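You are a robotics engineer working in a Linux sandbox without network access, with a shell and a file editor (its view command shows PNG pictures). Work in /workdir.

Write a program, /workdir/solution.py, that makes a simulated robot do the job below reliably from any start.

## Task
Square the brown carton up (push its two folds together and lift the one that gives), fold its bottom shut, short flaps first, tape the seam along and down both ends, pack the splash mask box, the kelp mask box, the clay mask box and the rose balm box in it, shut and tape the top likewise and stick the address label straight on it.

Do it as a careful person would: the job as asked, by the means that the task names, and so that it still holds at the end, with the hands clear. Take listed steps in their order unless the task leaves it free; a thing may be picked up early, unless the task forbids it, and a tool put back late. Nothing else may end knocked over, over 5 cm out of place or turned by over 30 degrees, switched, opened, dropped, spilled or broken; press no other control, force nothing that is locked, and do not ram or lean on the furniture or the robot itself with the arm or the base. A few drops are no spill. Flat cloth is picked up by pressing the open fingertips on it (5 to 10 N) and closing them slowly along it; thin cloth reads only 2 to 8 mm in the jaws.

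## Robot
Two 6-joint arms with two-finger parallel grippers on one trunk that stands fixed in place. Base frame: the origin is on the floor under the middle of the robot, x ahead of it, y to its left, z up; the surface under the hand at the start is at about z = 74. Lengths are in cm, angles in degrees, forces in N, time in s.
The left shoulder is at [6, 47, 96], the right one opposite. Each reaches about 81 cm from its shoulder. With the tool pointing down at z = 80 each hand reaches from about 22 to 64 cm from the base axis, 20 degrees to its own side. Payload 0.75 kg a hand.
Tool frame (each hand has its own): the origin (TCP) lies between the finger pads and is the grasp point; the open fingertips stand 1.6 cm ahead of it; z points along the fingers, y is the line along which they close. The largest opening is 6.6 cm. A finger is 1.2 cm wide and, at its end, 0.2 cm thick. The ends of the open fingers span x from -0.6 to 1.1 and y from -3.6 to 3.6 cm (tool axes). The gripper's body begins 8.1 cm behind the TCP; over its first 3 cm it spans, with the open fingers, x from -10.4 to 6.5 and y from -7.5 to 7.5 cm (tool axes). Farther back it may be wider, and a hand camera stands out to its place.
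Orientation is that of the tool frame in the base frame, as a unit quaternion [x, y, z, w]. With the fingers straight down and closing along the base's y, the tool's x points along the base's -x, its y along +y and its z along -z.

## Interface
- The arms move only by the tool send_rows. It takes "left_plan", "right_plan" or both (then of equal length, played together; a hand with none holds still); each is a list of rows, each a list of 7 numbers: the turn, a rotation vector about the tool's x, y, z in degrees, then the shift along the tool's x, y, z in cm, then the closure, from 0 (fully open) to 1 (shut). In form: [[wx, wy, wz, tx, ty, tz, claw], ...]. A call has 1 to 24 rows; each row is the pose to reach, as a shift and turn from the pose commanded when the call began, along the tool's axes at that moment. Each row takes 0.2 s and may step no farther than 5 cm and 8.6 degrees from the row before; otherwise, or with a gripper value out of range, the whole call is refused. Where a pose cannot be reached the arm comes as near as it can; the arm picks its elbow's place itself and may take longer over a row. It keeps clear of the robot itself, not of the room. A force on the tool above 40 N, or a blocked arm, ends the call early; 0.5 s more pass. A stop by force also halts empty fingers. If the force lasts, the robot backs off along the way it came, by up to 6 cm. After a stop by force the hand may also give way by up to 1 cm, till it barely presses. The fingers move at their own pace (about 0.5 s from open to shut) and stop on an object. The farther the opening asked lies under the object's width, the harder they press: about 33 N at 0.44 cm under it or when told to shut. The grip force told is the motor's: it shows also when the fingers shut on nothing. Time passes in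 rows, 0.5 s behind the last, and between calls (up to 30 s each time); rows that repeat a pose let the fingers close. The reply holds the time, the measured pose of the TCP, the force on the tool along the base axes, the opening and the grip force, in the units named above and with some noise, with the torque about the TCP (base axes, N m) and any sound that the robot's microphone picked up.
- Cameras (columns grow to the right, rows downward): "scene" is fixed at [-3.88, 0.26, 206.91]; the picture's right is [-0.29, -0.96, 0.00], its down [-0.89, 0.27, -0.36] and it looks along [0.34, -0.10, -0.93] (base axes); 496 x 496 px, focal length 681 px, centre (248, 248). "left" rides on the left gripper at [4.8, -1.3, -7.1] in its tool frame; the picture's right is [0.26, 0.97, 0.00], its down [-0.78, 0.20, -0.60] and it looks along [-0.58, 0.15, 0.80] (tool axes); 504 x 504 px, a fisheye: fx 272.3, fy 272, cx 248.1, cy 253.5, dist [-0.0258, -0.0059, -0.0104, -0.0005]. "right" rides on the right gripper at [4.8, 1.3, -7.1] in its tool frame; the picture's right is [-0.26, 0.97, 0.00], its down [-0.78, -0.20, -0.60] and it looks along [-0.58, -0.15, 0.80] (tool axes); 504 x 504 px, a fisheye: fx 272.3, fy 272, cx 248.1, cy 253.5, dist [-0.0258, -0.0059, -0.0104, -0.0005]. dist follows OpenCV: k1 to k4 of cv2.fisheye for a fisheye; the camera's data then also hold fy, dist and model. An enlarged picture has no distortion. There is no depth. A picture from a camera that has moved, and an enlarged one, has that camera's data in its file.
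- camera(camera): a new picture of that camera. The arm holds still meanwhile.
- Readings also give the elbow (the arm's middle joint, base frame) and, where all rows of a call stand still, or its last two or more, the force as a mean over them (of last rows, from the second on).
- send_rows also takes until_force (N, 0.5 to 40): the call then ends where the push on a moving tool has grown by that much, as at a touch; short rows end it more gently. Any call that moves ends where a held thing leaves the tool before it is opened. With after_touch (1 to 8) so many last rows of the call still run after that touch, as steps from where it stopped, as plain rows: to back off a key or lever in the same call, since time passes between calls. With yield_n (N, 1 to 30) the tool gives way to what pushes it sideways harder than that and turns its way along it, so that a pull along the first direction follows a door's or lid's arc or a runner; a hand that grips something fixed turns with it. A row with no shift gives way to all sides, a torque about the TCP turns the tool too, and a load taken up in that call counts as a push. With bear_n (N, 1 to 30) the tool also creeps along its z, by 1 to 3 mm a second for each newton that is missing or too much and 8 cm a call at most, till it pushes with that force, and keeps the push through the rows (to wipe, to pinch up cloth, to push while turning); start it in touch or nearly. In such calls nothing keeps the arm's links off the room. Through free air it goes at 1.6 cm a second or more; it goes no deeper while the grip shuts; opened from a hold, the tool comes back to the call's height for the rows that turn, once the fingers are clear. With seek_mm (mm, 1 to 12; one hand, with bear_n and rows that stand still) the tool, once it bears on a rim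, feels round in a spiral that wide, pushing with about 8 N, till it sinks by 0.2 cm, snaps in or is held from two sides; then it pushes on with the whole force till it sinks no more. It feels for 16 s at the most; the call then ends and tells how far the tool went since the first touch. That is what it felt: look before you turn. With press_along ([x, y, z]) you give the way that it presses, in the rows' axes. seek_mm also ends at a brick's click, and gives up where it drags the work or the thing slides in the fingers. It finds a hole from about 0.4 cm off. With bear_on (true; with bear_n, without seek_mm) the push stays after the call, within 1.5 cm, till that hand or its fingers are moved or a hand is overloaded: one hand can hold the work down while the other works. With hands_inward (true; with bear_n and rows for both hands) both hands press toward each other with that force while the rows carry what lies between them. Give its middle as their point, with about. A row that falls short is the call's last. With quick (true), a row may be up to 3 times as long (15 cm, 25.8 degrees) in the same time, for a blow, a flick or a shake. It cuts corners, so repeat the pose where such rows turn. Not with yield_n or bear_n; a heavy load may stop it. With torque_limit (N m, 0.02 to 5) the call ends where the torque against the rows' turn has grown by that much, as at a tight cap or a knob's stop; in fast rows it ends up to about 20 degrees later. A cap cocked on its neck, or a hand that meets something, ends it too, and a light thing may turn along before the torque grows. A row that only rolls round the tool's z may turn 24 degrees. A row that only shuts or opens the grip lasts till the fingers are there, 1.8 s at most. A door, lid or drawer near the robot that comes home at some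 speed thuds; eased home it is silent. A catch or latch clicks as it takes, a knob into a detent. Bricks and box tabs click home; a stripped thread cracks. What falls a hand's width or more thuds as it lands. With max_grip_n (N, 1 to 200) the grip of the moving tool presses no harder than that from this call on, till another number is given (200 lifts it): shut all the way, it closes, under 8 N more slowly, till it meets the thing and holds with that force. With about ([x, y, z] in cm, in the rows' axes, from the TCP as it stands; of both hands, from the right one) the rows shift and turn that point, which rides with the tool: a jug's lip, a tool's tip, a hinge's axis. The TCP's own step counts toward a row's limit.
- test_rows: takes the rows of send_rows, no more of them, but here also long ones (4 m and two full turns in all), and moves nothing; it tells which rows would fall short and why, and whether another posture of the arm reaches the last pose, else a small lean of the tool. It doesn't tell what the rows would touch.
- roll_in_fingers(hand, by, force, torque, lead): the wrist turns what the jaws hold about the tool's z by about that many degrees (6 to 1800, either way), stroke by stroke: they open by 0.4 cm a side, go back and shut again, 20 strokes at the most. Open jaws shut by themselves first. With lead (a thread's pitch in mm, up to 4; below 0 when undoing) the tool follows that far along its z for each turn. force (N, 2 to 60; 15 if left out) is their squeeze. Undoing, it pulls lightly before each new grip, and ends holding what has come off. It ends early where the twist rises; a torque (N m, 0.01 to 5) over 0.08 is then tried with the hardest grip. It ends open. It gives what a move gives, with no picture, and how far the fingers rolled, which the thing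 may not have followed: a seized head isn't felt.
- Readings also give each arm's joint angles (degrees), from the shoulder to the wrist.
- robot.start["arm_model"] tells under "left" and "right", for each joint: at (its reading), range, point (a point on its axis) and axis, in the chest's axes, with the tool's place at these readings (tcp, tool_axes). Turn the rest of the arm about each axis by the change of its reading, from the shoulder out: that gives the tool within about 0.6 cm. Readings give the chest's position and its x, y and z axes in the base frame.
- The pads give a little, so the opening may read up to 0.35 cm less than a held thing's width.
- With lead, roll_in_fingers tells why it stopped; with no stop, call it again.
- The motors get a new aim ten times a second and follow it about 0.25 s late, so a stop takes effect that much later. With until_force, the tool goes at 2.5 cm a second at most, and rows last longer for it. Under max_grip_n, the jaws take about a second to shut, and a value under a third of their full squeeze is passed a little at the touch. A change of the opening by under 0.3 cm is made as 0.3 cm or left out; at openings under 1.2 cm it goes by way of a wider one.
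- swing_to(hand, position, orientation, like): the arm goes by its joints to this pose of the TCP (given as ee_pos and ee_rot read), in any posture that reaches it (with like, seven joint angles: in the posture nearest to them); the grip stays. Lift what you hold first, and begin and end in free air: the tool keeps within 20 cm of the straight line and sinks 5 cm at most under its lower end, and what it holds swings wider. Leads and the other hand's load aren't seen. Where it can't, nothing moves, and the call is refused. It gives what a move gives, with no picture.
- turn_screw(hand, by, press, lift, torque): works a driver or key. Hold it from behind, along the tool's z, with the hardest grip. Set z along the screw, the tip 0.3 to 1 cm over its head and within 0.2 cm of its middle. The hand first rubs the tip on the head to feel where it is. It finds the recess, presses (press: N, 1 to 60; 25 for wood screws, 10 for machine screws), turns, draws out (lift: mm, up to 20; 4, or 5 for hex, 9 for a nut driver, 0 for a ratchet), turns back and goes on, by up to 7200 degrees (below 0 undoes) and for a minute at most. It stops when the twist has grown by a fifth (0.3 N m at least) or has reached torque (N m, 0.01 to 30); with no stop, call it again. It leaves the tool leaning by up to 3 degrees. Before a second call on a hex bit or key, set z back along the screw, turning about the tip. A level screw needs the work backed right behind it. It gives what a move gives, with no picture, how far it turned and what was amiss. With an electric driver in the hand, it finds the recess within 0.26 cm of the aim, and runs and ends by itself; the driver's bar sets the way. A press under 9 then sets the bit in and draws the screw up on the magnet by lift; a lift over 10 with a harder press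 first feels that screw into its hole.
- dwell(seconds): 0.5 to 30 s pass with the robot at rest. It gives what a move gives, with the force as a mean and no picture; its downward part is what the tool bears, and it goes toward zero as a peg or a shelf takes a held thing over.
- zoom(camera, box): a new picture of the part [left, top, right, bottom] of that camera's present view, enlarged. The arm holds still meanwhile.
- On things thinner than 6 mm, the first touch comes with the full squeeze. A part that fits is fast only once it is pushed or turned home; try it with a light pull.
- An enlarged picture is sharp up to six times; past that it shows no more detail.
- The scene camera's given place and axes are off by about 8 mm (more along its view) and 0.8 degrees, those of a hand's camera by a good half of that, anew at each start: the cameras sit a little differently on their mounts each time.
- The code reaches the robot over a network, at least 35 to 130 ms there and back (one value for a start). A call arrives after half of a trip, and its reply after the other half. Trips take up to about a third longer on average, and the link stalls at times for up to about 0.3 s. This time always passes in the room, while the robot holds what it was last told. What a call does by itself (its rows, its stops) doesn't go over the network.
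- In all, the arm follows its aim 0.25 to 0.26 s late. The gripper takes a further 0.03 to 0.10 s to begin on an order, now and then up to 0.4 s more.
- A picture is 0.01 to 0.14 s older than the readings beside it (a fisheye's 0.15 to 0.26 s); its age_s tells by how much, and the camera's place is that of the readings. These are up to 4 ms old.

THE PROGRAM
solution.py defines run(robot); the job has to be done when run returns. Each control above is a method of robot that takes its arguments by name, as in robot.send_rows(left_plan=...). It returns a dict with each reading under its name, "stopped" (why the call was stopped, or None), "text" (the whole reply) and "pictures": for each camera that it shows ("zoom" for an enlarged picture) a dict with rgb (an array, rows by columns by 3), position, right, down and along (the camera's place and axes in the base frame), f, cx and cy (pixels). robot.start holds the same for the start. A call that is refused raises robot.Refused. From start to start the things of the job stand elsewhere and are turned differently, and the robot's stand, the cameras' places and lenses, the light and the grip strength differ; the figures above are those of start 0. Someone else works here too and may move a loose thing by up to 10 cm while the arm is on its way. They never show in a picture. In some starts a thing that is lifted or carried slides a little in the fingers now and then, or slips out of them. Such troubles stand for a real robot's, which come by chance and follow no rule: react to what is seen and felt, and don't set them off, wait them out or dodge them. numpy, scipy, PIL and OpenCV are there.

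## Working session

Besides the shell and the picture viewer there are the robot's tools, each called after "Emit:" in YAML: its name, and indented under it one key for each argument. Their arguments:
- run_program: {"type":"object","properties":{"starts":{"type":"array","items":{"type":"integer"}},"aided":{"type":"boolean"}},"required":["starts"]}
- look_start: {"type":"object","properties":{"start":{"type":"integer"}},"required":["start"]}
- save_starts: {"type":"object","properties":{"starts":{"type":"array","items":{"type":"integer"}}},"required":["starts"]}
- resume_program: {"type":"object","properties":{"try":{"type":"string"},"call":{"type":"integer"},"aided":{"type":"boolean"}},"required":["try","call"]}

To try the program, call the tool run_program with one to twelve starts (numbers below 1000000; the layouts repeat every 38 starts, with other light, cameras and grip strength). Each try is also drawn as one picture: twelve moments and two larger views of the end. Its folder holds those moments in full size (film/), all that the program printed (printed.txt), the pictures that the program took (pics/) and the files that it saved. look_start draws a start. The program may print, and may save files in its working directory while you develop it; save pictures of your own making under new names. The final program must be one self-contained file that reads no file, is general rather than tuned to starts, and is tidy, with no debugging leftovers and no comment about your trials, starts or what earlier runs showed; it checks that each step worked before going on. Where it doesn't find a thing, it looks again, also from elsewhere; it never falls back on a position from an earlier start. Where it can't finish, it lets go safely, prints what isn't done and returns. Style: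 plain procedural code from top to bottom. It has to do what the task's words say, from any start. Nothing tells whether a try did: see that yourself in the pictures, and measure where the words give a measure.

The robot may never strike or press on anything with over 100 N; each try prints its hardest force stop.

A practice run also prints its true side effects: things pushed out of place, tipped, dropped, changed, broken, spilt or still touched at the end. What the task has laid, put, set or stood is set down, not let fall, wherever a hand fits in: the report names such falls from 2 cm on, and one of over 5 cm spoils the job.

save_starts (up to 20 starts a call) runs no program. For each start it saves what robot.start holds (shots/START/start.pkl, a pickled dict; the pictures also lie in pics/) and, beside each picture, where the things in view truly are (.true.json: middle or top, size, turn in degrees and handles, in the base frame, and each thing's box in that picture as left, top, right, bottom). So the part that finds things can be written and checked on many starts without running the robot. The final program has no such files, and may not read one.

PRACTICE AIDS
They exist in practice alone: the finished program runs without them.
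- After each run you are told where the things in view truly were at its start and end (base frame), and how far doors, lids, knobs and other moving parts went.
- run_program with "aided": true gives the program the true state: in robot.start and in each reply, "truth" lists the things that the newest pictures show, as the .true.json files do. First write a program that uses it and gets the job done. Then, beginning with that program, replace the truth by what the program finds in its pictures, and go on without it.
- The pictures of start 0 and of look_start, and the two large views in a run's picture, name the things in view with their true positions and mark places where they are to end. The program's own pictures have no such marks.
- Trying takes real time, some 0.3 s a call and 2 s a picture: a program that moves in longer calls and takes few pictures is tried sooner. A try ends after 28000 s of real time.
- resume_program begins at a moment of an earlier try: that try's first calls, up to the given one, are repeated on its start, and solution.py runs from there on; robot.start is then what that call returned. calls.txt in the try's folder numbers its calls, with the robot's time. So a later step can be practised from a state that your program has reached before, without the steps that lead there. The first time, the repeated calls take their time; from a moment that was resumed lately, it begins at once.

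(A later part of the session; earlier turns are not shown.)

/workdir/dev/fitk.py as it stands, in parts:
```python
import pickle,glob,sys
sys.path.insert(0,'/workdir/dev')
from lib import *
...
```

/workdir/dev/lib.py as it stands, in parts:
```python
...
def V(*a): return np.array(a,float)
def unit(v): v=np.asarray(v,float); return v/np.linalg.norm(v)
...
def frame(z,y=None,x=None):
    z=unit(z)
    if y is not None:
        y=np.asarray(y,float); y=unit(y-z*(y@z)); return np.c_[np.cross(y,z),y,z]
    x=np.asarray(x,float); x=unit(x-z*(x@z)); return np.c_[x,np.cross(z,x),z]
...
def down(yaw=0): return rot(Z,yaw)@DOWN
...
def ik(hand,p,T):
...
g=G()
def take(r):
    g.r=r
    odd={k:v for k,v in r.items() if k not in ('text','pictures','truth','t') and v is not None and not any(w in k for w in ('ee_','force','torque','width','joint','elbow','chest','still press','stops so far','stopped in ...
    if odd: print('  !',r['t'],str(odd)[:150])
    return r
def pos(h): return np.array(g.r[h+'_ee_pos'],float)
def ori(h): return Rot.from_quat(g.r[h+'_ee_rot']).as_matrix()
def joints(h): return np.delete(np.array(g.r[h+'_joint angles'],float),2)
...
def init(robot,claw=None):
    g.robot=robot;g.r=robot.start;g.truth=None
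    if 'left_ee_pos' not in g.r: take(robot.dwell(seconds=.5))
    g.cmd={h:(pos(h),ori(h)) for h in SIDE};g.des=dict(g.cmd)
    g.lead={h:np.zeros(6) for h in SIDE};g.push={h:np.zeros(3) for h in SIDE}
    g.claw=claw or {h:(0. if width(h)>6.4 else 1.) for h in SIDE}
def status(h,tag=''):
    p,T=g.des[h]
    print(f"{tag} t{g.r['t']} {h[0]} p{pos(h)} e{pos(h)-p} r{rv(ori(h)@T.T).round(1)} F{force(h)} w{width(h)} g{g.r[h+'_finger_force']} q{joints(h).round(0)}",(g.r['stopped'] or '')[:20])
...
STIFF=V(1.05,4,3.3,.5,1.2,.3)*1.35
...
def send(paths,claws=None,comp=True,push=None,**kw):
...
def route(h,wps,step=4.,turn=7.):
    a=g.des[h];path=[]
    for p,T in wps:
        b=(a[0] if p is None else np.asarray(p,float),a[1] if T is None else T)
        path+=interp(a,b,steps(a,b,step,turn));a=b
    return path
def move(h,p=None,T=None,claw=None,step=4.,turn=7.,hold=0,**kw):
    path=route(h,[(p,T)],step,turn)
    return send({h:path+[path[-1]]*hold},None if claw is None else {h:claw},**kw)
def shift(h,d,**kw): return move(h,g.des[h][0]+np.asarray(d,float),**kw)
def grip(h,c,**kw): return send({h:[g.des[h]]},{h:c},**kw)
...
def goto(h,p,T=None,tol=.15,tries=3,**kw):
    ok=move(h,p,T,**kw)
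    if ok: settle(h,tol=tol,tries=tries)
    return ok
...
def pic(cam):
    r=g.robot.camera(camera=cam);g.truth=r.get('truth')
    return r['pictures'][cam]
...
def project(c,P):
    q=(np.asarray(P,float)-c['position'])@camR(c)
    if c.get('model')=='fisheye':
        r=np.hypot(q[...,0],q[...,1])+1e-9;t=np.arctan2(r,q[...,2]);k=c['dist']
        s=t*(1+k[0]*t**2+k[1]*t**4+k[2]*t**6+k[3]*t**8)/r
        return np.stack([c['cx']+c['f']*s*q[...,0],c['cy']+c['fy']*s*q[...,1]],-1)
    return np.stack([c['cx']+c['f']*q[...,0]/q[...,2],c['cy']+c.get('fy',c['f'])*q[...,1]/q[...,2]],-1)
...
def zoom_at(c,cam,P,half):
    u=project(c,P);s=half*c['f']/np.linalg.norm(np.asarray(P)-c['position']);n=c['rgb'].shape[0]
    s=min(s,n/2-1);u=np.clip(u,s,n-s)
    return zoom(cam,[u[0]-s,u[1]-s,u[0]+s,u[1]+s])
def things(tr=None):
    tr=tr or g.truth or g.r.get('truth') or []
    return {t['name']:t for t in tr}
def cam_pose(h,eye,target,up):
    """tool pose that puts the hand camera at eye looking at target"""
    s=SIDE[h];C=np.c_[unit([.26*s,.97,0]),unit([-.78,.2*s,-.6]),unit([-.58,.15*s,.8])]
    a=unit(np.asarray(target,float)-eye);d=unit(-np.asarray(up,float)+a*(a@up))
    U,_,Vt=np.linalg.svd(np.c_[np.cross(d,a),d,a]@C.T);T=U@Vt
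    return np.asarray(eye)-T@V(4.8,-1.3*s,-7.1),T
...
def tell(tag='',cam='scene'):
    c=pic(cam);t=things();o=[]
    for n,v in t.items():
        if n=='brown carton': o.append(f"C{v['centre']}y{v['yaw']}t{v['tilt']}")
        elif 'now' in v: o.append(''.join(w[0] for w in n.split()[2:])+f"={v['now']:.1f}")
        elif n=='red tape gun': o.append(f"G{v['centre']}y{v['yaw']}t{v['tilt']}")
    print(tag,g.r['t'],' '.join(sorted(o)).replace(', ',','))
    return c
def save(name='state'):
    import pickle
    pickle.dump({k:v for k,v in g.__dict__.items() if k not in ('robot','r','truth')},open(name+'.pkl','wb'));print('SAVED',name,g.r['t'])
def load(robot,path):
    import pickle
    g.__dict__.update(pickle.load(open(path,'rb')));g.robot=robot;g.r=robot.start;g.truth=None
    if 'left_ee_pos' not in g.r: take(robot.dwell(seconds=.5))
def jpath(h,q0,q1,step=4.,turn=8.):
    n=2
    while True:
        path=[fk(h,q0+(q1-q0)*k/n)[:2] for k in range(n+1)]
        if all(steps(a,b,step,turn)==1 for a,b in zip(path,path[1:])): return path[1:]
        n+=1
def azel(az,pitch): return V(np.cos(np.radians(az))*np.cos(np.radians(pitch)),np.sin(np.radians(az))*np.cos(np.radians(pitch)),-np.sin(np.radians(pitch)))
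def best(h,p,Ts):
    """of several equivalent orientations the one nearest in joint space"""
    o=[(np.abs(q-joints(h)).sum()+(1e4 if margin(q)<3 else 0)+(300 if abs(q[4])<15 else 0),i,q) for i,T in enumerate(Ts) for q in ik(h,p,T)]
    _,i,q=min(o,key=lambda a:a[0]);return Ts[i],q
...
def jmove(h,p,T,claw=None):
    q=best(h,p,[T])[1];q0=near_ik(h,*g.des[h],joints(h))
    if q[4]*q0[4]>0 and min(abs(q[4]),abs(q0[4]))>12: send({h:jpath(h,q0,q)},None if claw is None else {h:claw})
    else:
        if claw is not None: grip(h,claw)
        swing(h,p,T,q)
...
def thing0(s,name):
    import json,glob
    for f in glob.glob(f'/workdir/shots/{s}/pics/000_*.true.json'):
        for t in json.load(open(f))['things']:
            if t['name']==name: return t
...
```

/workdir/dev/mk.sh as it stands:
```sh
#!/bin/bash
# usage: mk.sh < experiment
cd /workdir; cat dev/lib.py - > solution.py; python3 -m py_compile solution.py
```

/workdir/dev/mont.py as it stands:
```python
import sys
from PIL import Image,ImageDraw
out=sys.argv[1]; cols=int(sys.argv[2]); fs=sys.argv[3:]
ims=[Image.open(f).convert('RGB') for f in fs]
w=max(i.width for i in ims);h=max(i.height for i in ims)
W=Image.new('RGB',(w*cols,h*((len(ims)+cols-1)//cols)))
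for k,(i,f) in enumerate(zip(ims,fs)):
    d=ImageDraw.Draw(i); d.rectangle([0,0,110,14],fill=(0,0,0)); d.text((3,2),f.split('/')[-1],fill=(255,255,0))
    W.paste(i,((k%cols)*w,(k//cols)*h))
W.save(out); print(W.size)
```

Emit:
resume_program:
  try: "035_start24"
  call: 61
  aided: true

```text
start 24: the program ran to its end; ended at 110 s after 29 calls; force stops 0; side effects: none; picture: runs/036_start24/film.png
truly, at the start (base frame, cm): brown carton middle [46.2, -3.3, 74.2], turned -90.0 degrees; splash mask box middle [47.6, 17.2, 76.3], turned 78.0 degrees; brown carton inside top [41.2, -3.3, 81.8], turned -90.0 degrees; kelp mask box middle [65.0, 14.0, 75.8], turned 129.0 degrees; clay mask box middle [46.6, 33.3, 76.3], turned -170.0 degrees; rose balm box middle [32.3, 23.3, 75.6], turned 86.0 degrees; address label middle [57.7, 27.8, 81.5], turned -90.0 degrees; brown carton front bottom flap middle [36.8, -3.3, 74.2], turned to 0.0 degrees (shut 90.0, open 0.0); brown carton back bottom flap middle [36.8, -18.2, 75.1], turned to 0.0 degrees (shut 90.0, open 0.0); brown carton left bottom flap middle [37.2, 0.3, 74.8], turned to 0.0 degrees (shut 90.0, open 0.0); brown carton back wall middle [46.2, -18.2, 75.1], turned to 178.0 degrees (shut 90.0, open 0.0); brown carton left wall middle [46.2, 0.3, 74.8], turned to 2.0 degrees (shut 90.0, open 0.0); label feeder middle [60.3, 27.7, 77.7], turned -90.0 degrees; small pink bowl middle [38.2, 51.7, 75.8], turned -90.0 degrees; brown carton front top flap middle [55.6, -3.3, 74.2], turned to 0.0 degrees (shut 90.0, open 0.0); brown carton left top flap middle [55.2, 0.3, 74.8], turned to 0.0 degrees (shut 90.0, open 0.0)
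truly, at the end (base frame, cm): brown carton middle [45.8, -1.7, 74.2], turned -92.0 degrees; splash mask box middle [40.8, 29.9, 76.3], turned 90.0 degrees; brown carton inside top [40.9, -1.5, 81.8], turned -92.0 degrees; kelp mask box middle [65.0, 14.0, 75.8], turned 129.0 degrees; clay mask box middle [47.7, 33.6, 76.3], turned -163.0 degrees; rose balm box middle [32.3, 23.3, 75.6], turned 86.0 degrees; address label middle [57.7, 27.8, 81.5], turned -90.0 degrees; brown carton back wall middle [45.5, -13.0, 84.4], turned to 139.2 degrees (shut 90.0, open 0.0); brown carton right wall middle [45.3, -18.5, 79.1], turned to 40.8 degrees (shut 90.0, open 0.0); brown carton back bottom flap middle [36.1, -12.8, 84.4], turned to 0.0 degrees (shut 90.0, open 0.0); brown carton back top flap middle [54.9, -13.3, 84.4], turned to 0.0 degrees (shut 90.0, open 0.0); brown carton right bottom flap middle [36.4, -18.2, 79.1], turned to -0.0 degrees (shut 90.0, open 0.0); brown carton right top flap middle [54.3, -18.7, 79.1], turned to -0.0 degrees (shut 90.0, open 0.0); brown carton left wall middle [46.0, 3.8, 79.4], turned to 40.8 degrees (shut 90.0, open 0.0); brown carton left bottom flap middle [37.0, 4.0, 79.4], turned to 0.0 degrees (shut 90.0, open 0.0); brown carton left top flap middle [55.0, 3.5, 79.4], turned to 0.0 degrees (shut 90.0, open 0.0)
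truly, parts that move: brown carton front bottom flap turns from 90 (shut) to 0 (open) degrees: 0 at the start, 0 to 0 on the way, 0 at the end; brown carton back bottom flap turns from 90 (shut) to 0 (open) degrees: 0 at the start, 0 to 0 on the way, 0 at the end; brown carton left bottom flap turns from 90 (shut) to 0 (open) degrees: 0 at the start, 0 to 0 on the way, 0 at the end; brown carton back wall turns from 90 (shut) to 0 (open) degrees: 178 at the start, 85.9 to 178 on the way, 139.2 at the end; brown carton left wall turns from 90 (shut) to 0 (open) degrees: 2 at the start, 2 to 94.1 on the way, 40.8 at the end; brown carton front top flap turns from 90 (shut) to 0 (open) degrees: 0 at the start, 0 to 0 on the way, -0 at the end; brown carton left top flap turns from 90 (shut) to 0 (open) degrees: 0 at the start, 0 to 0 on the way, 0 at the end; brown carton right wall turns from 90 (shut) to 0 (open) degrees: 2 at the start, 2 to 94.1 on the way, 40.8 at the end
2] F[-1.8 -2.9  3.3] w0.0 g22.0 q[ 30.  24.  91.  27.  55. -74.] 
 78.2 C[45.6,-4.0,74.5]y-93.0t2 bbf=0.0 btf=0.0 bw=89.1 ftf=-0.0 lbf=0.0 ltf=0.0 lw=90.9 rbf=-0.0 rtf=-0.0 rw=90.9
SAVED s86 78.2
left away 80.3 C[45.5,-3.9,74.2]y-93.0t0 bbf=0.0 btf=0.0 bw=90.8 lbf=0.0 ltf=0.0 lw=89.2 rbf=-0.0 rtf=-0.0 rw=89.2
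92 t81.9 r p[ 44.99 -14.58  90.71] e[0.06 0.12 0.09] r[-0.6  0.1 -0.1] F[-1.7 -2.5  7.1] w0.0 g22.0 q[ 32.  25.  88.  26.  56. -71.] 
 81.9 C[45.5,-3.9,74.2]y-93.0t0 bbf=0.0 btf=0.0 bw=85.9 lbf=0.0 ltf=0.0 lw=94.1 rbf=-0.0 rtf=-0.0 rw=94.1
75 t84.0 r p[ 45.03 -19.19  90.  ] e[ 0.1  -0.11 -0.12] r[-0.5 -0.1 -0.1] F[ 2.3  1.4 -1.5] w0.0 g21.4 q[ 26.  22.  95.  28.  55. -78.] 
 84.0 C[45.8,-1.7,74.2]y-92.0t0 bbf=0.0 btf=0.0 bw=139.2 lbf=0.0 ltf=0.0 lw=40.8 rbf=-0.0 rtf=-0.0 rw=40.8
60 t86.2 r p[ 44.99 -22.78  88.54] e[ 0.06 -0.11 -0.09] r[-0.3  0.  -0.1] F[2.4 1.4 0. ] w0.0 g21.7 q[ 22.  21. 100.  30.  53. -85.] 
 86.2 C[45.8,-1.7,74.2]y-92.0t0 bbf=0.0 btf=0.0 bw=139.2 lbf=0.0 ltf=0.0 lw=40.8 rbf=-0.0 rtf=-0.0 rw=40.8
after 5 92.0 C[45.8,-1.7,74.2]y-92.0t0 bbf=0.0 btf=0.0 bw=139.2 lbf=0.0 ltf=0.0 lw=40.8 rbf=-0.0 rtf=-0.0 rw=40.8
80 t94.3 r p[ 45.02 -17.87  90.2 ] e[ 0.09 -0.06 -0.2 ] r[-0.8 -0.3  0.1] F[-1.5 -1.1 -0.1] w0.0 g21.5 q[ 28.  23.  93.  27.  55. -76.] 
 94.3 C[45.8,-1.7,74.2]y-92.0t0 bbf=0.0 btf=0.0 bw=139.2 lbf=0.0 ltf=0.0 lw=40.8 rbf=-0.0 rtf=-0.0 rw=40.8
100 t96.7 r p[ 44.72 -12.57  89.72] e[-0.21  0.06 -0.68] r[-1.3  0.4  0.5] F[-2.7 -2.6 -0.4] w0.0 g21.8 q[ 34.  28.  86.  25.  56. -69.] 
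 96.7 C[45.8,-1.7,74.2]y-92.0t0 bbf=0.0 btf=0.0 bw=139.2 lbf=0.0 ltf=0.0 lw=40.8 rbf=-0.0 rtf=-0.0 rw=40.8
115 t98.9 r p[44.89 -9.03 88.35] e[-0.04 -0.11 -0.88] r[-1.6  0.3  0.4] F[-1.8 -2.5 -0.2] w0.0 g21.6 q[ 37.  33.  79.  24.  55. -65.] 
 98.9 C[45.8,-1.7,74.2]y-92.0t0 bbf=0.0 btf=0.0 bw=139.2 fbf=0.0 lbf=0.0 lw=40.8 rbf=-0.0 rtf=-0.0 rw=40.8
95 t101.2 r p[ 44.96 -14.19  90.22] e[ 0.03 -0.27 -0.35] r[-1.   0.2 -0. ] F[2.4 2.2 0.7] w0.0 g21.5 q[ 32.  26.  88.  26.  56. -71.] 
 101.2 C[45.8,-1.7,74.2]y-92.0t0 bbf=0.0 btf=0.0 bw=139.2 lbf=0.0 ltf=0.0 lw=40.8 rbf=-0.0 rtf=-0.0 rw=40.8
75 t103.6 r p[ 45.07 -19.24  89.96] e[ 0.14 -0.16 -0.16] r[-0.3 -0.1 -0.3] F[3.2 1.9 0.2] w0.0 g21.7 q[ 26.  22.  95.  28.  54. -79.] 
 103.6 C[45.8,-1.7,74.2]y-92.0t0 bbf=0.0 btf=0.0 bw=139.2 lbf=0.0 ltf=0.0 lw=40.8 rbf=-0.0 rtf=-0.0 rw=40.8
after 5 109.4 C[45.8,-1.7,74.2]y-92.0t0 bbf=0.0 btf=0.0 bw=139.2 lbf=0.0 ltf=0.0 lw=40.8 rbf=-0.0 rtf=-0.0 rw=40.8
SAVED state 109.4
```

```bash
cd /workdir; grep -n " 78.2 \| 80.3 " runs/036_start24/calls.txt; head -8 runs/036_start24/printed.txt | cut -c1-150;  dev/mk.sh <<'E'
def run(robot):
    load(robot,'/workdir/runs/036_start24/s86.pkl')
    L,TL=g.des['left'];R,TR=g.des['right']
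    arc=lambda a:V(0,14.9*(1-np.cos(np.radians(a))),14.9*np.sin(np.radians(a)))
    R0=R-arc(86)
    def go(a0,a1,d,f):
        A=np.linspace(a0,a1,int(abs(a1-a0)/3)+2)[1:]
        send({'right':[(R0+arc(a),TR) for a in A]},push={'right':f*unit(d)});status('right',a1);tell()
    send({'left':route('left',[(L+V(0,3,1),None),(L+V(0,14,18),None)])},push={'left':0*Y})
    go(86,100,V(0,.3,-1),5);go(100,115,V(0,.2,-1),4);go(115,132,V(0,0,-1),3);pic('left')
    save('s135')
    go(132,120,V(0,0,-1),3);go(120,105,V(0,0,-1),2);go(105,95,V(0,0,-1),2)
    send({'right':route('right',[(g.des['right'][0]+V(0,0,3),None)],step=.5)},push={'right':0*Y});tell('free')
    take(robot.dwell(seconds=10));tell('after 10');save()
E
```

```text
66:66 78.2 s send_rows
69:69 80.3 s send_rows
[-0.   -0.72 -0.69]
 t74.1 l p[46.78  8.58 76.32] e[ 0.01 -0.36  0.25] r[-0.4 -0.   0.2] F[1.2 4.3 0.5] w0.0 g23.2 q[  30.   48.   88.   71.   41. -115.] 
 74.1 C[46.0,-3.9,74.4]y-91.0t1 bbf=0.0 btf=0.0 bw=117.6 ftf=-0.0 lbf=0.0 ltf=0.0 lw=62.4 rbf=-0.0 rtf=-0.0 rw=62.4
75 t76.5 r p[ 44.87 -18.7   90.3 ] e[-0.06  0.38  0.18] r[-0.1 -0.2  0.5] F[-1.3 -4.2  4.2] w0.0 g21.3 q[ 27.  22.  95.  28.  55. -79.] 
 76.5 C[45.6,-3.9,74.5]y-93.0t2 bbf=0.0 btf=0.0 bw=99.8 ftf=-0.0 lbf=0.0 ltf=0.0 lw=80.2 rbf=-0.0 rtf=-0.0 rw=80.2
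86 t78.2 r p[ 44.91 -15.92  90.7 ] e[-0.02  0.34  0.11] r[-0.2 -0.2  0.2] F[-1.8 -2.9  3.3] w0.0 g22.0 q[ 30.  24.  91.  27.  55. -74.] 
 78.2 C[45.6,-4.0,74.5]y-93.0t2 bbf=0.0 btf=0.0 bw=89.1 ftf=-0.0 lbf=0.0 ltf=0.0 lw=90.9 rbf=-0.0 rtf=-0.0 rw=90.9
SAVED s86 78.2
```

Emit:
resume_program:
  try: "036_start24"
  call: 66
  aided: true

```text
start 24: the program ran to its end; ended at 104 s after 18 calls; force stops 0; side effects: none; picture: runs/037_start24/film.png
truly, at the start (base frame, cm): brown carton middle [46.2, -3.3, 74.2], turned -90.0 degrees; splash mask box middle [47.6, 17.2, 76.3], turned 78.0 degrees; brown carton inside top [41.2, -3.3, 81.8], turned -90.0 degrees; kelp mask box middle [65.0, 14.0, 75.8], turned 129.0 degrees; clay mask box middle [46.6, 33.3, 76.3], turned -170.0 degrees; rose balm box middle [32.3, 23.3, 75.6], turned 86.0 degrees; address label middle [57.7, 27.8, 81.5], turned -90.0 degrees; brown carton front bottom flap middle [36.8, -3.3, 74.2], turned to 0.0 degrees (shut 90.0, open 0.0); brown carton back bottom flap middle [36.8, -18.2, 75.1], turned to 0.0 degrees (shut 90.0, open 0.0); brown carton left bottom flap middle [37.2, 0.3, 74.8], turned to 0.0 degrees (shut 90.0, open 0.0); brown carton back wall middle [46.2, -18.2, 75.1], turned to 178.0 degrees (shut 90.0, open 0.0); brown carton left wall middle [46.2, 0.3, 74.8], turned to 2.0 degrees (shut 90.0, open 0.0); label feeder middle [60.3, 27.7, 77.7], turned -90.0 degrees; small pink bowl middle [38.2, 51.7, 75.8], turned -90.0 degrees; brown carton front top flap middle [55.6, -3.3, 74.2], turned to 0.0 degrees (shut 90.0, open 0.0); brown carton left top flap middle [55.2, 0.3, 74.8], turned to 0.0 degrees (shut 90.0, open 0.0)
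truly, at the end (base frame, cm): brown carton middle [45.5, -3.2, 74.2], turned -92.0 degrees; splash mask box middle [40.8, 29.9, 76.3], turned 90.0 degrees; kelp mask box middle [65.0, 14.0, 75.8], turned 129.0 degrees; clay mask box middle [47.7, 33.6, 76.3], turned -163.0 degrees; rose balm box middle [32.3, 23.3, 75.6], turned 86.0 degrees; address label middle [57.7, 27.8, 81.5], turned -90.0 degrees; brown carton back wall middle [45.4, -6.6, 89.1], turned to 103.3 degrees (shut 90.0, open 0.0); brown carton right wall middle [45.0, -16.0, 81.6], turned to 76.7 degrees (shut 90.0, open 0.0); brown carton back top flap middle [54.8, -6.9, 89.1], turned to 0.0 degrees (shut 90.0, open 0.0); brown carton back bottom flap middle [36.0, -6.2, 89.1], turned to 0.0 degrees (shut 90.0, open 0.0); brown carton right top flap middle [54.0, -16.4, 81.6], turned to -0.0 degrees (shut 90.0, open 0.0); brown carton right bottom flap middle [36.1, -15.7, 81.6], turned to -0.0 degrees (shut 90.0, open 0.0); brown carton left wall middle [45.9, 6.3, 81.7], turned to 76.7 degrees (shut 90.0, open 0.0); label feeder middle [60.3, 27.7, 77.7], turned -90.0 degrees; brown carton left top flap middle [54.9, 6.0, 81.7], turned to 0.0 degrees (shut 90.0, open 0.0); brown carton left bottom flap middle [36.9, 6.6, 81.7], turned to 0.0 degrees (shut 90.0, open 0.0)
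truly, parts that move: brown carton front bottom flap turns from 90 (shut) to 0 (open) degrees: 0 at the start, 0 to 0 on the way, 0 at the end; brown carton back bottom flap turns from 90 (shut) to 0 (open) degrees: 0 at the start, 0 to 0 on the way, 0 at the end; brown carton left bottom flap turns from 90 (shut) to 0 (open) degrees: 0 at the start, 0 to 0 on the way, 0 at the end; brown carton back wall turns from 90 (shut) to 0 (open) degrees: 178 at the start, 46.1 to 178 on the way, 103.3 at the end; brown carton left wall turns from 90 (shut) to 0 (open) degrees: 2 at the start, 2 to 133.9 on the way, 76.7 at the end; brown carton front top flap turns from 90 (shut) to 0 (open) degrees: 0 at the start, 0 to 0 on the way, 0 at the end; brown carton left top flap turns from 90 (shut) to 0 (open) degrees: 0 at the start, 0 to 0 on the way, 0 at the end; brown carton right wall turns from 90 (shut) to 0 (open) degrees: 60.1 at the start, 60.1 to 133.9 on the way, 76.7 at the end
100 t81.9 r p[ 45.03 -12.43  90.5 ] e[0.1 0.2 0.1] r[-0.4 -0.3  0.3] F[-1.3 -1.9  7.7] w0.0 g21.9 q[ 34.  27.  85.  26.  56. -69.] 
 81.9 C[45.5,-3.8,74.2]y-92.0t0 bbf=0.0 btf=0.0 bw=78.4 ftf=0.0 lbf=0.0 ltf=0.0 lw=101.6 rbf=-0.0 rtf=-0.0 rw=101.6
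115 t83.9 r p[45.15 -8.72 89.21] e[ 0.22  0.2  -0.02] r[-0.6 -0.7  0.3] F[-1.9 -0.6  4.6] w0.0 g21.3 q[ 37.  32.  79.  24.  55. -65.] 
 83.9 C[45.5,-3.7,74.2]y-92.0t0 bbf=0.0 btf=0.0 bw=62.7 fbf=0.0 ftf=0.0 lbf=0.0 lw=117.3 rbf=-0.0 rtf=-0.0 rw=117.3
132 t85.8 r p[45.28 -5.71 86.14] e[ 0.35 -0.46 -0.66] r[-1.3 -0.3 -0.1] F[-2.4 -2.9  1.7] w0.0 g21.4 q[ 40.  39.  74.  23.  53. -62.] 
 85.8 C[45.5,-3.6,74.2]y-92.0t0 bbf=0.0 btf=0.0 bw=46.2 fbf=0.0 ftf=0.0 lw=133.8 rbf=-0.0 rtf=-0.0 rw=133.8
SAVED s135 85.8
120 t87.7 r p[45.08 -8.25 87.68] e[ 0.15 -0.48 -0.95] r[-1.9  0.4  0.2] F[ 2.3  1.5 -0.7] w0.0 g21.6 q[ 38.  35.  78.  23.  55. -64.] 
 87.7 C[45.5,-3.5,74.2]y-92.0t0 bbf=0.0 btf=0.0 bw=59.0 fbf=0.0 ftf=0.0 lbf=0.0 lw=121.0 rbf=-0.0 rtf=-0.0 rw=121.0
105 t89.7 r p[ 45.01 -11.82  89.39] e[ 0.08 -0.46 -0.73] r[-1.5  0.7 -0.3] F[ 3.4  2.5 -0.1] w0.0 g21.3 q[ 34.  29.  84.  25.  56. -67.] 
 89.7 C[45.5,-3.2,74.2]y-92.0t0 bbf=0.0 btf=0.0 bw=76.1 fbf=0.0 ftf=0.0 lbf=0.0 lw=103.9 rbf=-0.0 rtf=-0.0 rw=103.9
95 t91.3 r p[ 44.9  -14.29  89.92] e[-0.03 -0.37 -0.65] r[-1.2  0.5 -0. ] F[ 3.1  2.3 -0.6] w0.0 g21.6 q[ 32.  26.  88.  26.  56. -71.] 
 91.3 C[45.5,-3.2,74.2]y-92.0t0 bbf=0.0 btf=0.0 bw=86.1 ftf=0.0 lbf=0.0 ltf=0.0 lw=93.9 rbf=-0.0 rtf=-0.0 rw=93.9
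free 93.2 C[45.5,-3.2,74.2]y-92.0t0 bbf=0.0 btf=0.0 bw=103.2 lbf=0.0 ltf=0.0 lw=76.8 rbf=-0.0 rtf=-0.0 rw=76.8
after 10 104.0 C[45.5,-3.2,74.2]y-92.0t0 bbf=0.0 btf=0.0 bw=103.3 lbf=0.0 ltf=0.0 lw=76.7 rbf=-0.0 rtf=-0.0 rw=76.7
SAVED state 104.0
```

```bash
cd /workdir
grep -n " 85.8 " runs/037_start24/calls.txt; python3 -c "
import json,glob
for s in (24,17,0,5):
  for f in glob.glob(f'shots/{s}/pics/000_*.true.json'):
    for t in json.load(open(f))['things']:
        if 'gun' in t['name'] or 'tape' in t['name']: print(s,t)
"
dev/mk.sh <<'E'
def run(robot):
    load(robot,'/workdir/runs/037_start24/s135.pkl')
    R,TR=g.des['right']
    arc=lambda a:V(0,14.9*(1-np.cos(np.radians(a))),14.9*np.sin(np.radians(a)))
    R0=R-arc(132)
    def go(a0,a1,d,f):
        A=np.linspace(a0,a1,int(abs(a1-a0)/3)+2)[1:]
        send({'right':[(R0+arc(a),TR) for a in A]},push={'right':f*unit(d)});status('right',a1);tell()
    go(132,145,V(0,0,-1),2);go(145,100,V(0,0,-1),3)
    send({'right':route('right',[(g.des['right'][0]+V(0,0,3),None)],step=.5)},push={'right':0*Y});tell('free')
    shift('right',V(0,-8,8),claw=0);save()
    G=V(48.6,-44.4,76.9);a=azel(10,0)
    tip=G+a*11
    for eye,tg,up in ((G+V(-3,0,26),G,X),(tip+V(-3,0,14),tip,X),(tip+V(-4,-10,9),tip,Z)):
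        p,T=cam_pose('right',eye,tg,up);jmove('right',p,T);c=pic('right');zoom_at(c,'right',tg,17 if tg is G else 7);print(things().get('red tape gun'))
E
```

```text
72:72 85.8 s send_rows
```

Emit:
resume_program:
  try: "037_start24"
  call: 72
  aided: true

```text
start 24: the program ran to its end; ended at 103 s after 16 calls; force stops 1, the hardest at 41 N; side effects: order gun is still touched; picture: runs/038_start24/film.png
truly, at the start (base frame, cm): brown carton middle [46.2, -3.3, 74.2], turned -90.0 degrees; splash mask box middle [47.6, 17.2, 76.3], turned 78.0 degrees; brown carton inside top [41.2, -3.3, 81.8], turned -90.0 degrees; kelp mask box middle [65.0, 14.0, 75.8], turned 129.0 degrees; clay mask box middle [46.6, 33.3, 76.3], turned -170.0 degrees; rose balm box middle [32.3, 23.3, 75.6], turned 86.0 degrees; address label middle [57.7, 27.8, 81.5], turned -90.0 degrees; brown carton front bottom flap middle [36.8, -3.3, 74.2], turned to 0.0 degrees (shut 90.0, open 0.0); brown carton back bottom flap middle [36.8, -18.2, 75.1], turned to 0.0 degrees (shut 90.0, open 0.0); brown carton left bottom flap middle [37.2, 0.3, 74.8], turned to 0.0 degrees (shut 90.0, open 0.0); brown carton back wall middle [46.2, -18.2, 75.1], turned to 178.0 degrees (shut 90.0, open 0.0); brown carton left wall middle [46.2, 0.3, 74.8], turned to 2.0 degrees (shut 90.0, open 0.0); label feeder middle [60.3, 27.7, 77.7], turned -90.0 degrees; small pink bowl middle [38.2, 51.7, 75.8], turned -90.0 degrees; brown carton front top flap middle [55.6, -3.3, 74.2], turned to 0.0 degrees (shut 90.0, open 0.0); brown carton left top flap middle [55.2, 0.3, 74.8], turned to 0.0 degrees (shut 90.0, open 0.0)
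truly, at the end (base frame, cm): brown carton middle [46.4, -0.5, 74.2], turned -93.0 degrees; splash mask box middle [40.8, 29.9, 76.3], turned 90.0 degrees; kelp mask box middle [65.0, 14.0, 75.8], turned 129.0 degrees; clay mask box middle [47.7, 33.6, 76.3], turned -163.0 degrees; rose balm box middle [32.3, 23.3, 75.6], turned 86.0 degrees; address label middle [57.7, 27.8, 81.5], turned -90.0 degrees; red tape gun middle [51.2, -50.5, 76.9], turned 43.0 degrees; brown carton left wall middle [47.0, 9.8, 81.8], turned to 83.8 degrees (shut 90.0, open 0.0); brown carton left bottom flap middle [38.0, 10.4, 81.8], turned to 0.0 degrees (shut 90.0, open 0.0); brown carton left top flap middle [56.0, 9.3, 81.8], turned to 0.0 degrees (shut 90.0, open 0.0); label feeder middle [60.3, 27.7, 77.7], turned -90.0 degrees; brown carton back wall middle [46.3, -2.1, 89.5], turned to 96.2 degrees (shut 90.0, open 0.0); brown carton back bottom flap middle [36.9, -1.6, 89.5], turned to 0.0 degrees (shut 90.0, open 0.0); brown carton back top flap middle [55.7, -2.7, 89.5], turned to 0.0 degrees (shut 90.0, open 0.0); brown carton front bottom flap middle [37.0, 0.0, 74.2], turned to 0.0 degrees (shut 90.0, open 0.0); brown carton front top flap middle [55.8, -1.1, 74.2], turned to 0.1 degrees (shut 90.0, open 0.0)
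truly, parts that move: brown carton front bottom flap turns from 90 (shut) to 0 (open) degrees: 0 at the start, 0 to 0 on the way, 0 at the end; brown carton back bottom flap turns from 90 (shut) to 0 (open) degrees: 0 at the start, 0 to 0 on the way, 0 at the end; brown carton left bottom flap turns from 90 (shut) to 0 (open) degrees: 0 at the start, 0 to 0 on the way, 0 at the end; brown carton back wall turns from 90 (shut) to 0 (open) degrees: 178 at the start, 45 to 178 on the way, 96.2 at the end; brown carton left wall turns from 90 (shut) to 0 (open) degrees: 2 at the start, 2 to 135 on the way, 83.8 at the end; brown carton front top flap turns from 90 (shut) to 0 (open) degrees: 0 at the start, 0 to 0.1 on the way, 0.1 at the end; brown carton left top flap turns from 90 (shut) to 0 (open) degrees: 0 at the start, 0 to 0 on the way, 0 at the end; brown carton right wall turns from 90 (shut) to 0 (open) degrees: 90.9 at the start, 83.8 to 135 on the way, 83.8 at the end
145 t87.5 r p[46.17 -3.27 85.71] e[ 1.24 -0.26  1.44] r[ 0.2 -1.5 -0.6] F[-5.1 -6.9 14.7] w0.0 g21.8 q[ 41.  43.  68.  23.  53. -60.] 
 87.5 C[46.4,-1.3,74.2]y-93.0t0 bbf=0.0 btf=0.0 bw=45.0 fbf=0.0 ftf=0.1 lw=135.0 rbf=-0.0 rtf=-0.0 rw=135.0
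100 t91.5 r p[ 44.9  -12.99  89.58] e[-0.03 -0.36 -0.82] r[-1.8  0.4  0. ] F[ 2.3  2.4 -0.4] w0.0 g21.7 q[ 33.  28.  86.  25.  56. -69.] 
 91.5 C[46.4,-0.6,74.2]y-94.0t0 bbf=0.0 btf=0.0 bw=91.7 fbf=0.0 lbf=0.0 ltf=0.0 lw=88.3 rbf=-0.0 rtf=-0.0 rw=88.3
free 93.5 C[46.4,-0.5,74.2]y-93.0t0 bbf=0.0 btf=0.0 bw=96.2 lbf=0.0 ltf=0.0 lw=83.8 rbf=-0.0 rtf=-0.0 rw=83.8
SAVED state 94.8
{'name': 'red tape gun', 'centre': [48.6, -44.4, 76.9], 'size': [30.7, 12.5, 5.8], 'yaw': 10.0, 'tilt': 0, 'foot_top_z': [74.0, 79.8], 'handles': [[39.7, -47.7, 76.9]]}
{'name': 'red tape gun', 'centre': [48.6, -44.4, 76.9], 'size': [30.7, 12.5, 5.8], 'yaw': 10.0, 'tilt': 0, 'foot_top_z': [74.0, 79.8], 'handles': [[39.7, -47.7, 76.9]]}
  ! 103.1 {'stopped': 'stopped (right hand): the force on the tool passed its limit at 41 N (the readings are from after the stop); the commanded pose is now th
{'name': 'red tape gun', 'centre': [51.2, -50.5, 76.9], 'size': [30.7, 12.5, 5.8], 'yaw': 43.0, 'tilt': 0, 'foot_top_z': [74.0, 79.8], 'handles': [[45.5, -58.2, 76.9]]}
```

```bash
cd /workdir; ls runs/038_start24/pics/*.png | tail -6; python3 dev/mont.py view/a.png 2 $(ls runs/038_start24/pics/*.png | tail -6 | head -4)
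```

```text
runs/038_start24/pics/103_right.png
runs/038_start24/pics/104_zoom.png
runs/038_start24/pics/107_right.png
runs/038_start24/pics/108_zoom.png
runs/038_start24/pics/110_right.png
runs/038_start24/pics/111_zoom.png
(1008, 1008)
```

View /workdir/view/a.png

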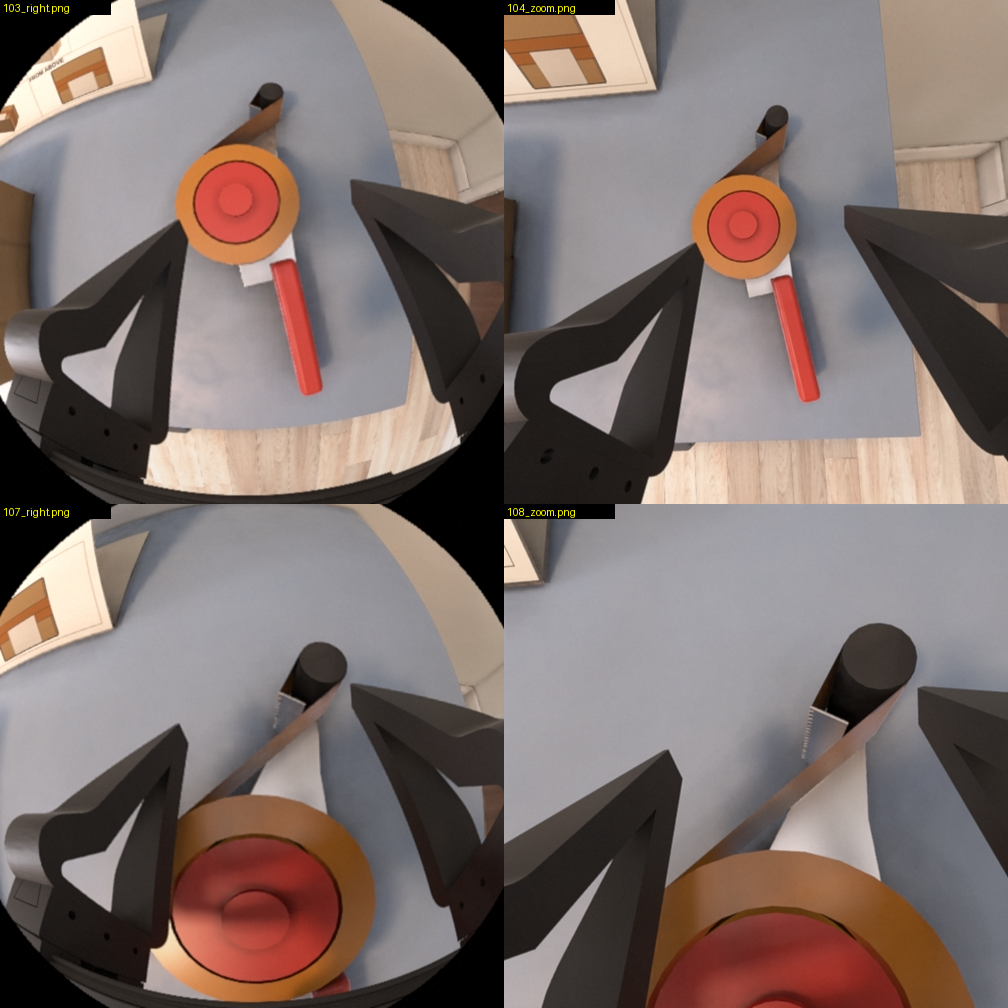

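```bash
cd /workdir; cat > dev/io2.py <<'E'
import json,sys,numpy as np,cv2
sys.path.insert(0,'/workdir/dev')
from lib import *
def loadpic(path):
    d=json.load(open(path.replace('.png','.json')))
    c={k:(np.array(v,float) if isinstance(v,list) else v) for k,v in d.items()}
    c['rgb']=cv2.imread(path)[...,::-1].copy();return c
def ortho(c,O,A,B,ra,rb,s=20):
    """image with A up and B to the left"""
    a=np.arange(ra[1],ra[0],-1/s);b=np.arange(rb[1],rb[0],-1/s)
    P=O+a[:,None,None]*A+b[None,:,None]*B;u=project(c,P).astype(np.float32)
    im=cv2.remap(c['rgb'],u[...,0]-.5,u[...,1]-.5,cv2.INTER_CUBIC)
    im=np.ascontiguousarray(im)
    for k in range(int(np.ceil(ra[0])),int(ra[1])+1):
        y=int((ra[1]-k)*s);cv2.line(im,(0,y),(8 if k%5 else im.shape[1],y),(255,255,0),1)
        if k%5==0: cv2.putText(im,str(k),(10,y-2),0,.4,(255,255,0))
    for k in range(int(np.ceil(rb[0])),int(rb[1])+1):
        x=int((rb[1]-k)*s);cv2.line(im,(x,0),(x,8 if k%5 else im.shape[0]),(255,255,0),1)
        if k%5==0: cv2.putText(im,str(k),(x+2,20),0,.4,(255,255,0))
    return im
def show(ims,path='/workdir/view/a.png'):
    h=max(i.shape[0] for i in ims)
    cv2.imwrite(path,np.hstack([np.pad(i,((0,h-i.shape[0]),(0,4),(0,0))) for i in ims])[...,::-1])
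E
cat runs/038_start24/pics/104_zoom.json | head -c 600; python3 - <<'E'
import sys;sys.path.insert(0,'/workdir/dev')
from io2 import *
r='/workdir/runs/038_start24/pics/'
A=azel(10,0);B=np.cross(Z,A)
c=loadpic(r+'104_zoom.png');d=loadpic(r+'108_zoom.png')
show([ortho(c,V(48.6,-44.4,79.4),A,B,(-18,18),(-8,8),24),ortho(c,V(48.6,-44.4,78.2),A,B,(-18,18),(-8,8),24),ortho(d,V(48.6,-44.4,79.4),A,B,(3,18),(-5,5),50)])
E
```

```text
{"position": [45.57, -44.28, 101.9], "right": [0.0011, -1.0, -0.0], "down": [-0.996, -0.0011, -0.09], "along": [0.09, 0.0001, -0.996], "f": 222.1, "cx": 249.5, "cy": 270.8, "age_s": 0.215}
```

View /workdir/view/a.png

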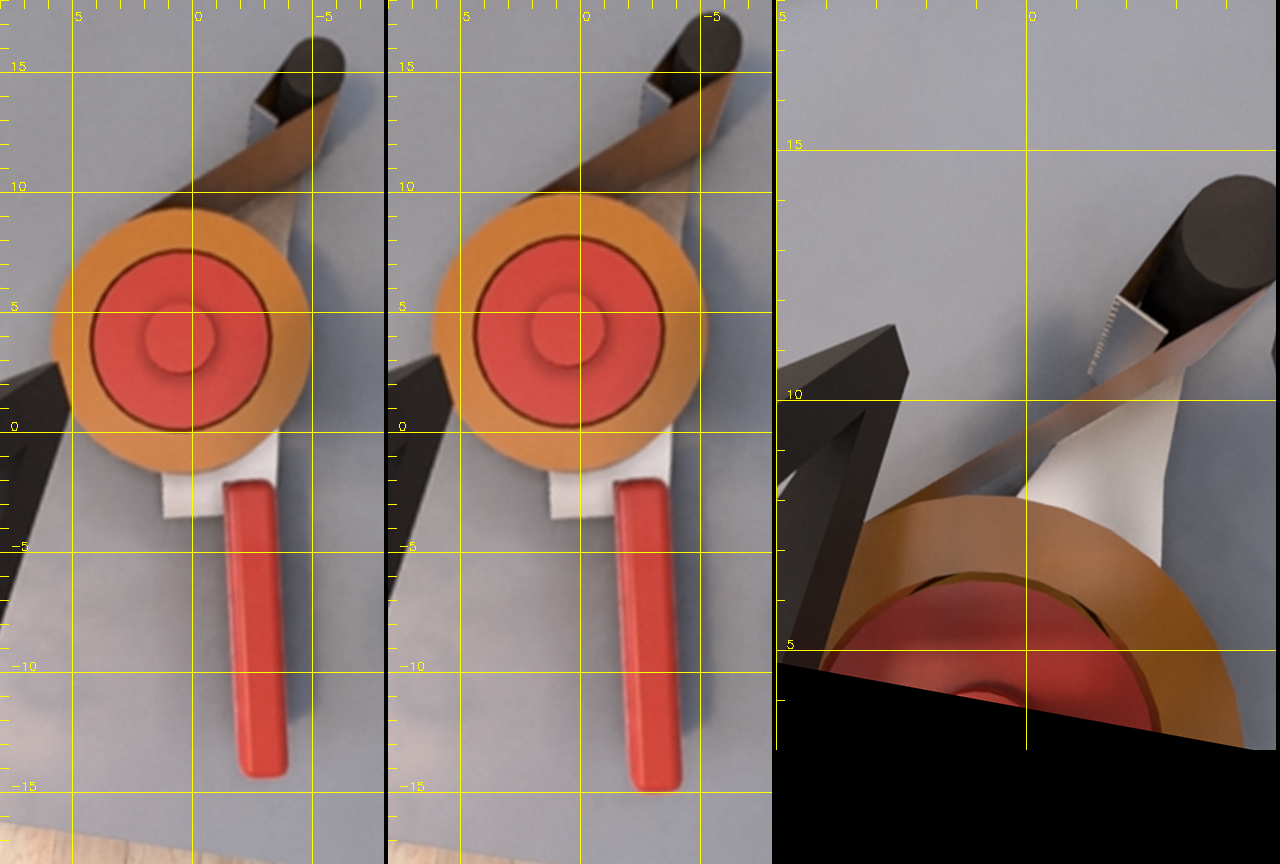

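```bash
cd /workdir
cat >> dev/lib.py <<'E'
def gun(tag=''):
    for cam in ('right','scene'):
        pic(cam);t=things().get('red tape gun')
        if t:
            h=V(*t['handles'][0]);c=V(*t['centre']);T=ori('right')
            print(tag,g.r['t'],'gun',t['centre'],t['yaw'],t['tilt'],'in tool: c',T.T@(c-pos('right')),'h',T.T@(h-pos('right')),{k:v for k,v in t.items() if k not in ('name','centre','yaw','tilt','handles','size','foot_top_z','box')});return t
E
dev/mk.sh <<'E'
def run(robot):
    init(robot);t=thing0(24,'red tape gun') or dict(centre=[48.6,-44.4,76.9],yaw=10)
    G=V(*t['centre']);A=azel(t['yaw'],0);B=np.cross(Z,A);T=down(t['yaw'])
    p=G-5.8*A-1.7*B
    move('right',p+V(0,0,14),T,claw=.1);goto('right',p+V(0,0,4));move('right',p+V(0,0,-.7),step=2);status('right')
    grip('right',1);status('right');gun();save()
    shift('right',V(0,0,3),step=1);status('right');gun()
    shift('right',V(0,0,17),step=3);status('right');gun()
    take(robot.dwell(seconds=3));status('right');gun()
    p=V(46,-30,103)
    T2=frame(X,x=Z)
    for q in ik('right',p,T2): print(q)
    q=best('right',p,[T2])[1];send({'right':jpath('right',joints('right'),q,turn=6)});status('right');gun();save('up')
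E
```

```text
(no output)
```

Emit:
run_program:
  starts: [24]
  aided: true

```text
start 24: the program ran to its end; ended at 23 s after 16 calls; force stops 0; side effects: order gun is still touched; picture: runs/039_start24/film.png
truly, at the start (base frame, cm): brown carton middle [46.2, -3.3, 74.2], turned -90.0 degrees; splash mask box middle [47.6, 17.2, 76.3], turned 78.0 degrees; brown carton inside top [41.2, -3.3, 81.8], turned -90.0 degrees; kelp mask box middle [65.0, 14.0, 75.8], turned 129.0 degrees; clay mask box middle [46.6, 33.3, 76.3], turned -170.0 degrees; rose balm box middle [32.3, 23.3, 75.6], turned 86.0 degrees; address label middle [57.7, 27.8, 81.5], turned -90.0 degrees; brown carton front bottom flap middle [36.8, -3.3, 74.2], turned to 0.0 degrees (shut 90.0, open 0.0); brown carton back bottom flap middle [36.8, -18.2, 75.1], turned to 0.0 degrees (shut 90.0, open 0.0); brown carton left bottom flap middle [37.2, 0.3, 74.8], turned to 0.0 degrees (shut 90.0, open 0.0); brown carton back wall middle [46.2, -18.2, 75.1], turned to 178.0 degrees (shut 90.0, open 0.0); brown carton left wall middle [46.2, 0.3, 74.8], turned to 2.0 degrees (shut 90.0, open 0.0); label feeder middle [60.3, 27.7, 77.7], turned -90.0 degrees; small pink bowl middle [38.2, 51.7, 75.8], turned -90.0 degrees; brown carton front top flap middle [55.6, -3.3, 74.2], turned to 0.0 degrees (shut 90.0, open 0.0); brown carton left top flap middle [55.2, 0.3, 74.8], turned to 0.0 degrees (shut 90.0, open 0.0)
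truly, at the end (base frame, cm): brown carton middle [46.2, -3.3, 74.2], turned -90.0 degrees; splash mask box middle [47.6, 17.2, 76.3], turned 78.0 degrees; brown carton inside top [41.2, -3.3, 81.8], turned -90.0 degrees; kelp mask box middle [65.0, 14.0, 75.8], turned 129.0 degrees; clay mask box middle [46.6, 33.3, 76.3], turned -170.0 degrees; rose balm box middle [32.3, 23.3, 75.6], turned 86.0 degrees; address label middle [57.7, 27.8, 81.5], turned -90.0 degrees; red tape gun middle [49.0, -33.1, 96.4], turned 0.0 degrees; label feeder middle [60.3, 27.7, 77.7], turned -90.0 degrees; brown carton right wall middle [46.2, -21.8, 74.4], turned to 2.0 degrees (shut 90.0, open 0.0); brown carton back wall middle [46.2, -18.2, 75.1], turned to 178.0 degrees (shut 90.0, open 0.0); small pink bowl middle [38.2, 51.7, 75.8], turned -90.0 degrees; brown carton back top flap middle [55.6, -18.2, 75.1], turned to 0.0 degrees (shut 90.0, open 0.0); brown carton back bottom flap middle [36.8, -18.2, 75.1], turned to 0.0 degrees (shut 90.0, open 0.0); pink massage stone middle [48.2, 56.8, 78.5], turned -90.0 degrees; white clay brush middle [54.5, 56.7, 81.0], turned -90.0 degrees
truly, parts that move: brown carton front bottom flap turns from 90 (shut) to 0 (open) degrees: 0 at the start, 0 to 0 on the way, 0 at the end; brown carton back bottom flap turns from 90 (shut) to 0 (open) degrees: 0 at the start, 0 to 0 on the way, 0 at the end; brown carton left bottom flap turns from 90 (shut) to 0 (open) degrees: 0 at the start, 0 to 0 on the way, 0 at the end; brown carton back wall turns from 90 (shut) to 0 (open) degrees: 178 at the start, 178 to 178 on the way, 178 at the end; brown carton left wall turns from 90 (shut) to 0 (open) degrees: 2 at the start, 2 to 2 on the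 way, 2 at the end; brown carton front top flap turns from 90 (shut) to 0 (open) degrees: 0 at the start, 0 to 0 on the way, 0 at the end; brown carton left top flap turns from 90 (shut) to 0 (open) degrees: 0 at the start, 0 to 0 on the way, 0 at the end; brown carton back top flap turns from 90 (shut) to 0 (open) degrees: 0 at the start, 0 to 0 on the way, 0 at the end
 t6.9 r p[ 43.05 -47.21  76.09] e[-0.13 -0.13 -0.11] r[ 0.1  0.1 -0.2] F[0.6 0.4 0.8] w5.9 g0.1 q[ -0.  27. 116.   0.  37. -10.] 
 t8.2 r p[ 43.06 -47.21  75.96] e[-0.12 -0.13 -0.24] r[0.1 0.2 0.2] F[-0.6  0.1  2.8] w2.2 g30.2 q[ -0.  27. 116.   0.  37. -11.] 
 8.2 gun [48.6, -44.5, 76.9] 10.0 0 in tool: c [-5.93  1.69 -0.96] h [ 3.41  0.02 -0.93] {}
SAVED state 8.2
 t9.5 r p[ 42.9  -47.22  78.84] e[-0.28 -0.14 -0.36] r[0.1 0.7 0.1] F[-0.5 -0.4 -4.6] w2.2 g29.9 q[ -0.  23. 115.   0.  42. -11.] 
 9.5 gun [48.8, -44.8, 78.9] 7.0 8 in tool: c [-6.23  1.35 -0.13] h [ 3.13  0.17 -1.32] {}
 t11.5 r p[ 42.76 -47.24  95.62] e[-0.42 -0.16 -0.58] r[-0.1  0.8 -0.1] F[ 0.7  0.  -5.7] w2.16 g30.3 q[ -0.   5. 104.   0.  72. -10.] 
 11.5 gun [48.1, -44.5, 92.5] 9.0 37 in tool: c [-5.77  1.78  3.04] h [ 1.8   0.15 -2.46] {}
 t15.2 r p[ 42.78 -47.24  95.75] e[-0.4  -0.16 -0.45] r[-0.1  0.8 -0.1] F[ 0.8  0.7 -5. ] w2.16 g30.1 q[ -0.   5. 104.   0.  72. -10.] 
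 15.2 gun [48.2, -44.5, 92.6] 9.0 37 in tool: c [-5.85  1.77  3.07] h [ 1.72  0.13 -2.43] {}
[  40.36    1.59  137.95 -131.83   60.36  -28.92]
[ 40.36   1.59 137.95  48.17 -60.36 151.08]
 t23.1 r p[ 45.75 -30.15 102.15] e[-0.25 -0.15 -0.85] r[-0.8  1.   0. ] F[ 1.9  1.8 -5.9] w2.16 g30.0 q[  40.    2.  139. -132.   60.  -29.] 
 23.1 gun [49.0, -33.1, 96.4] 0.0 121 in tool: c [-5.74  2.87  3.35] h [ 2.31  1.28 -1.59] {}
SAVED up 23.1
```

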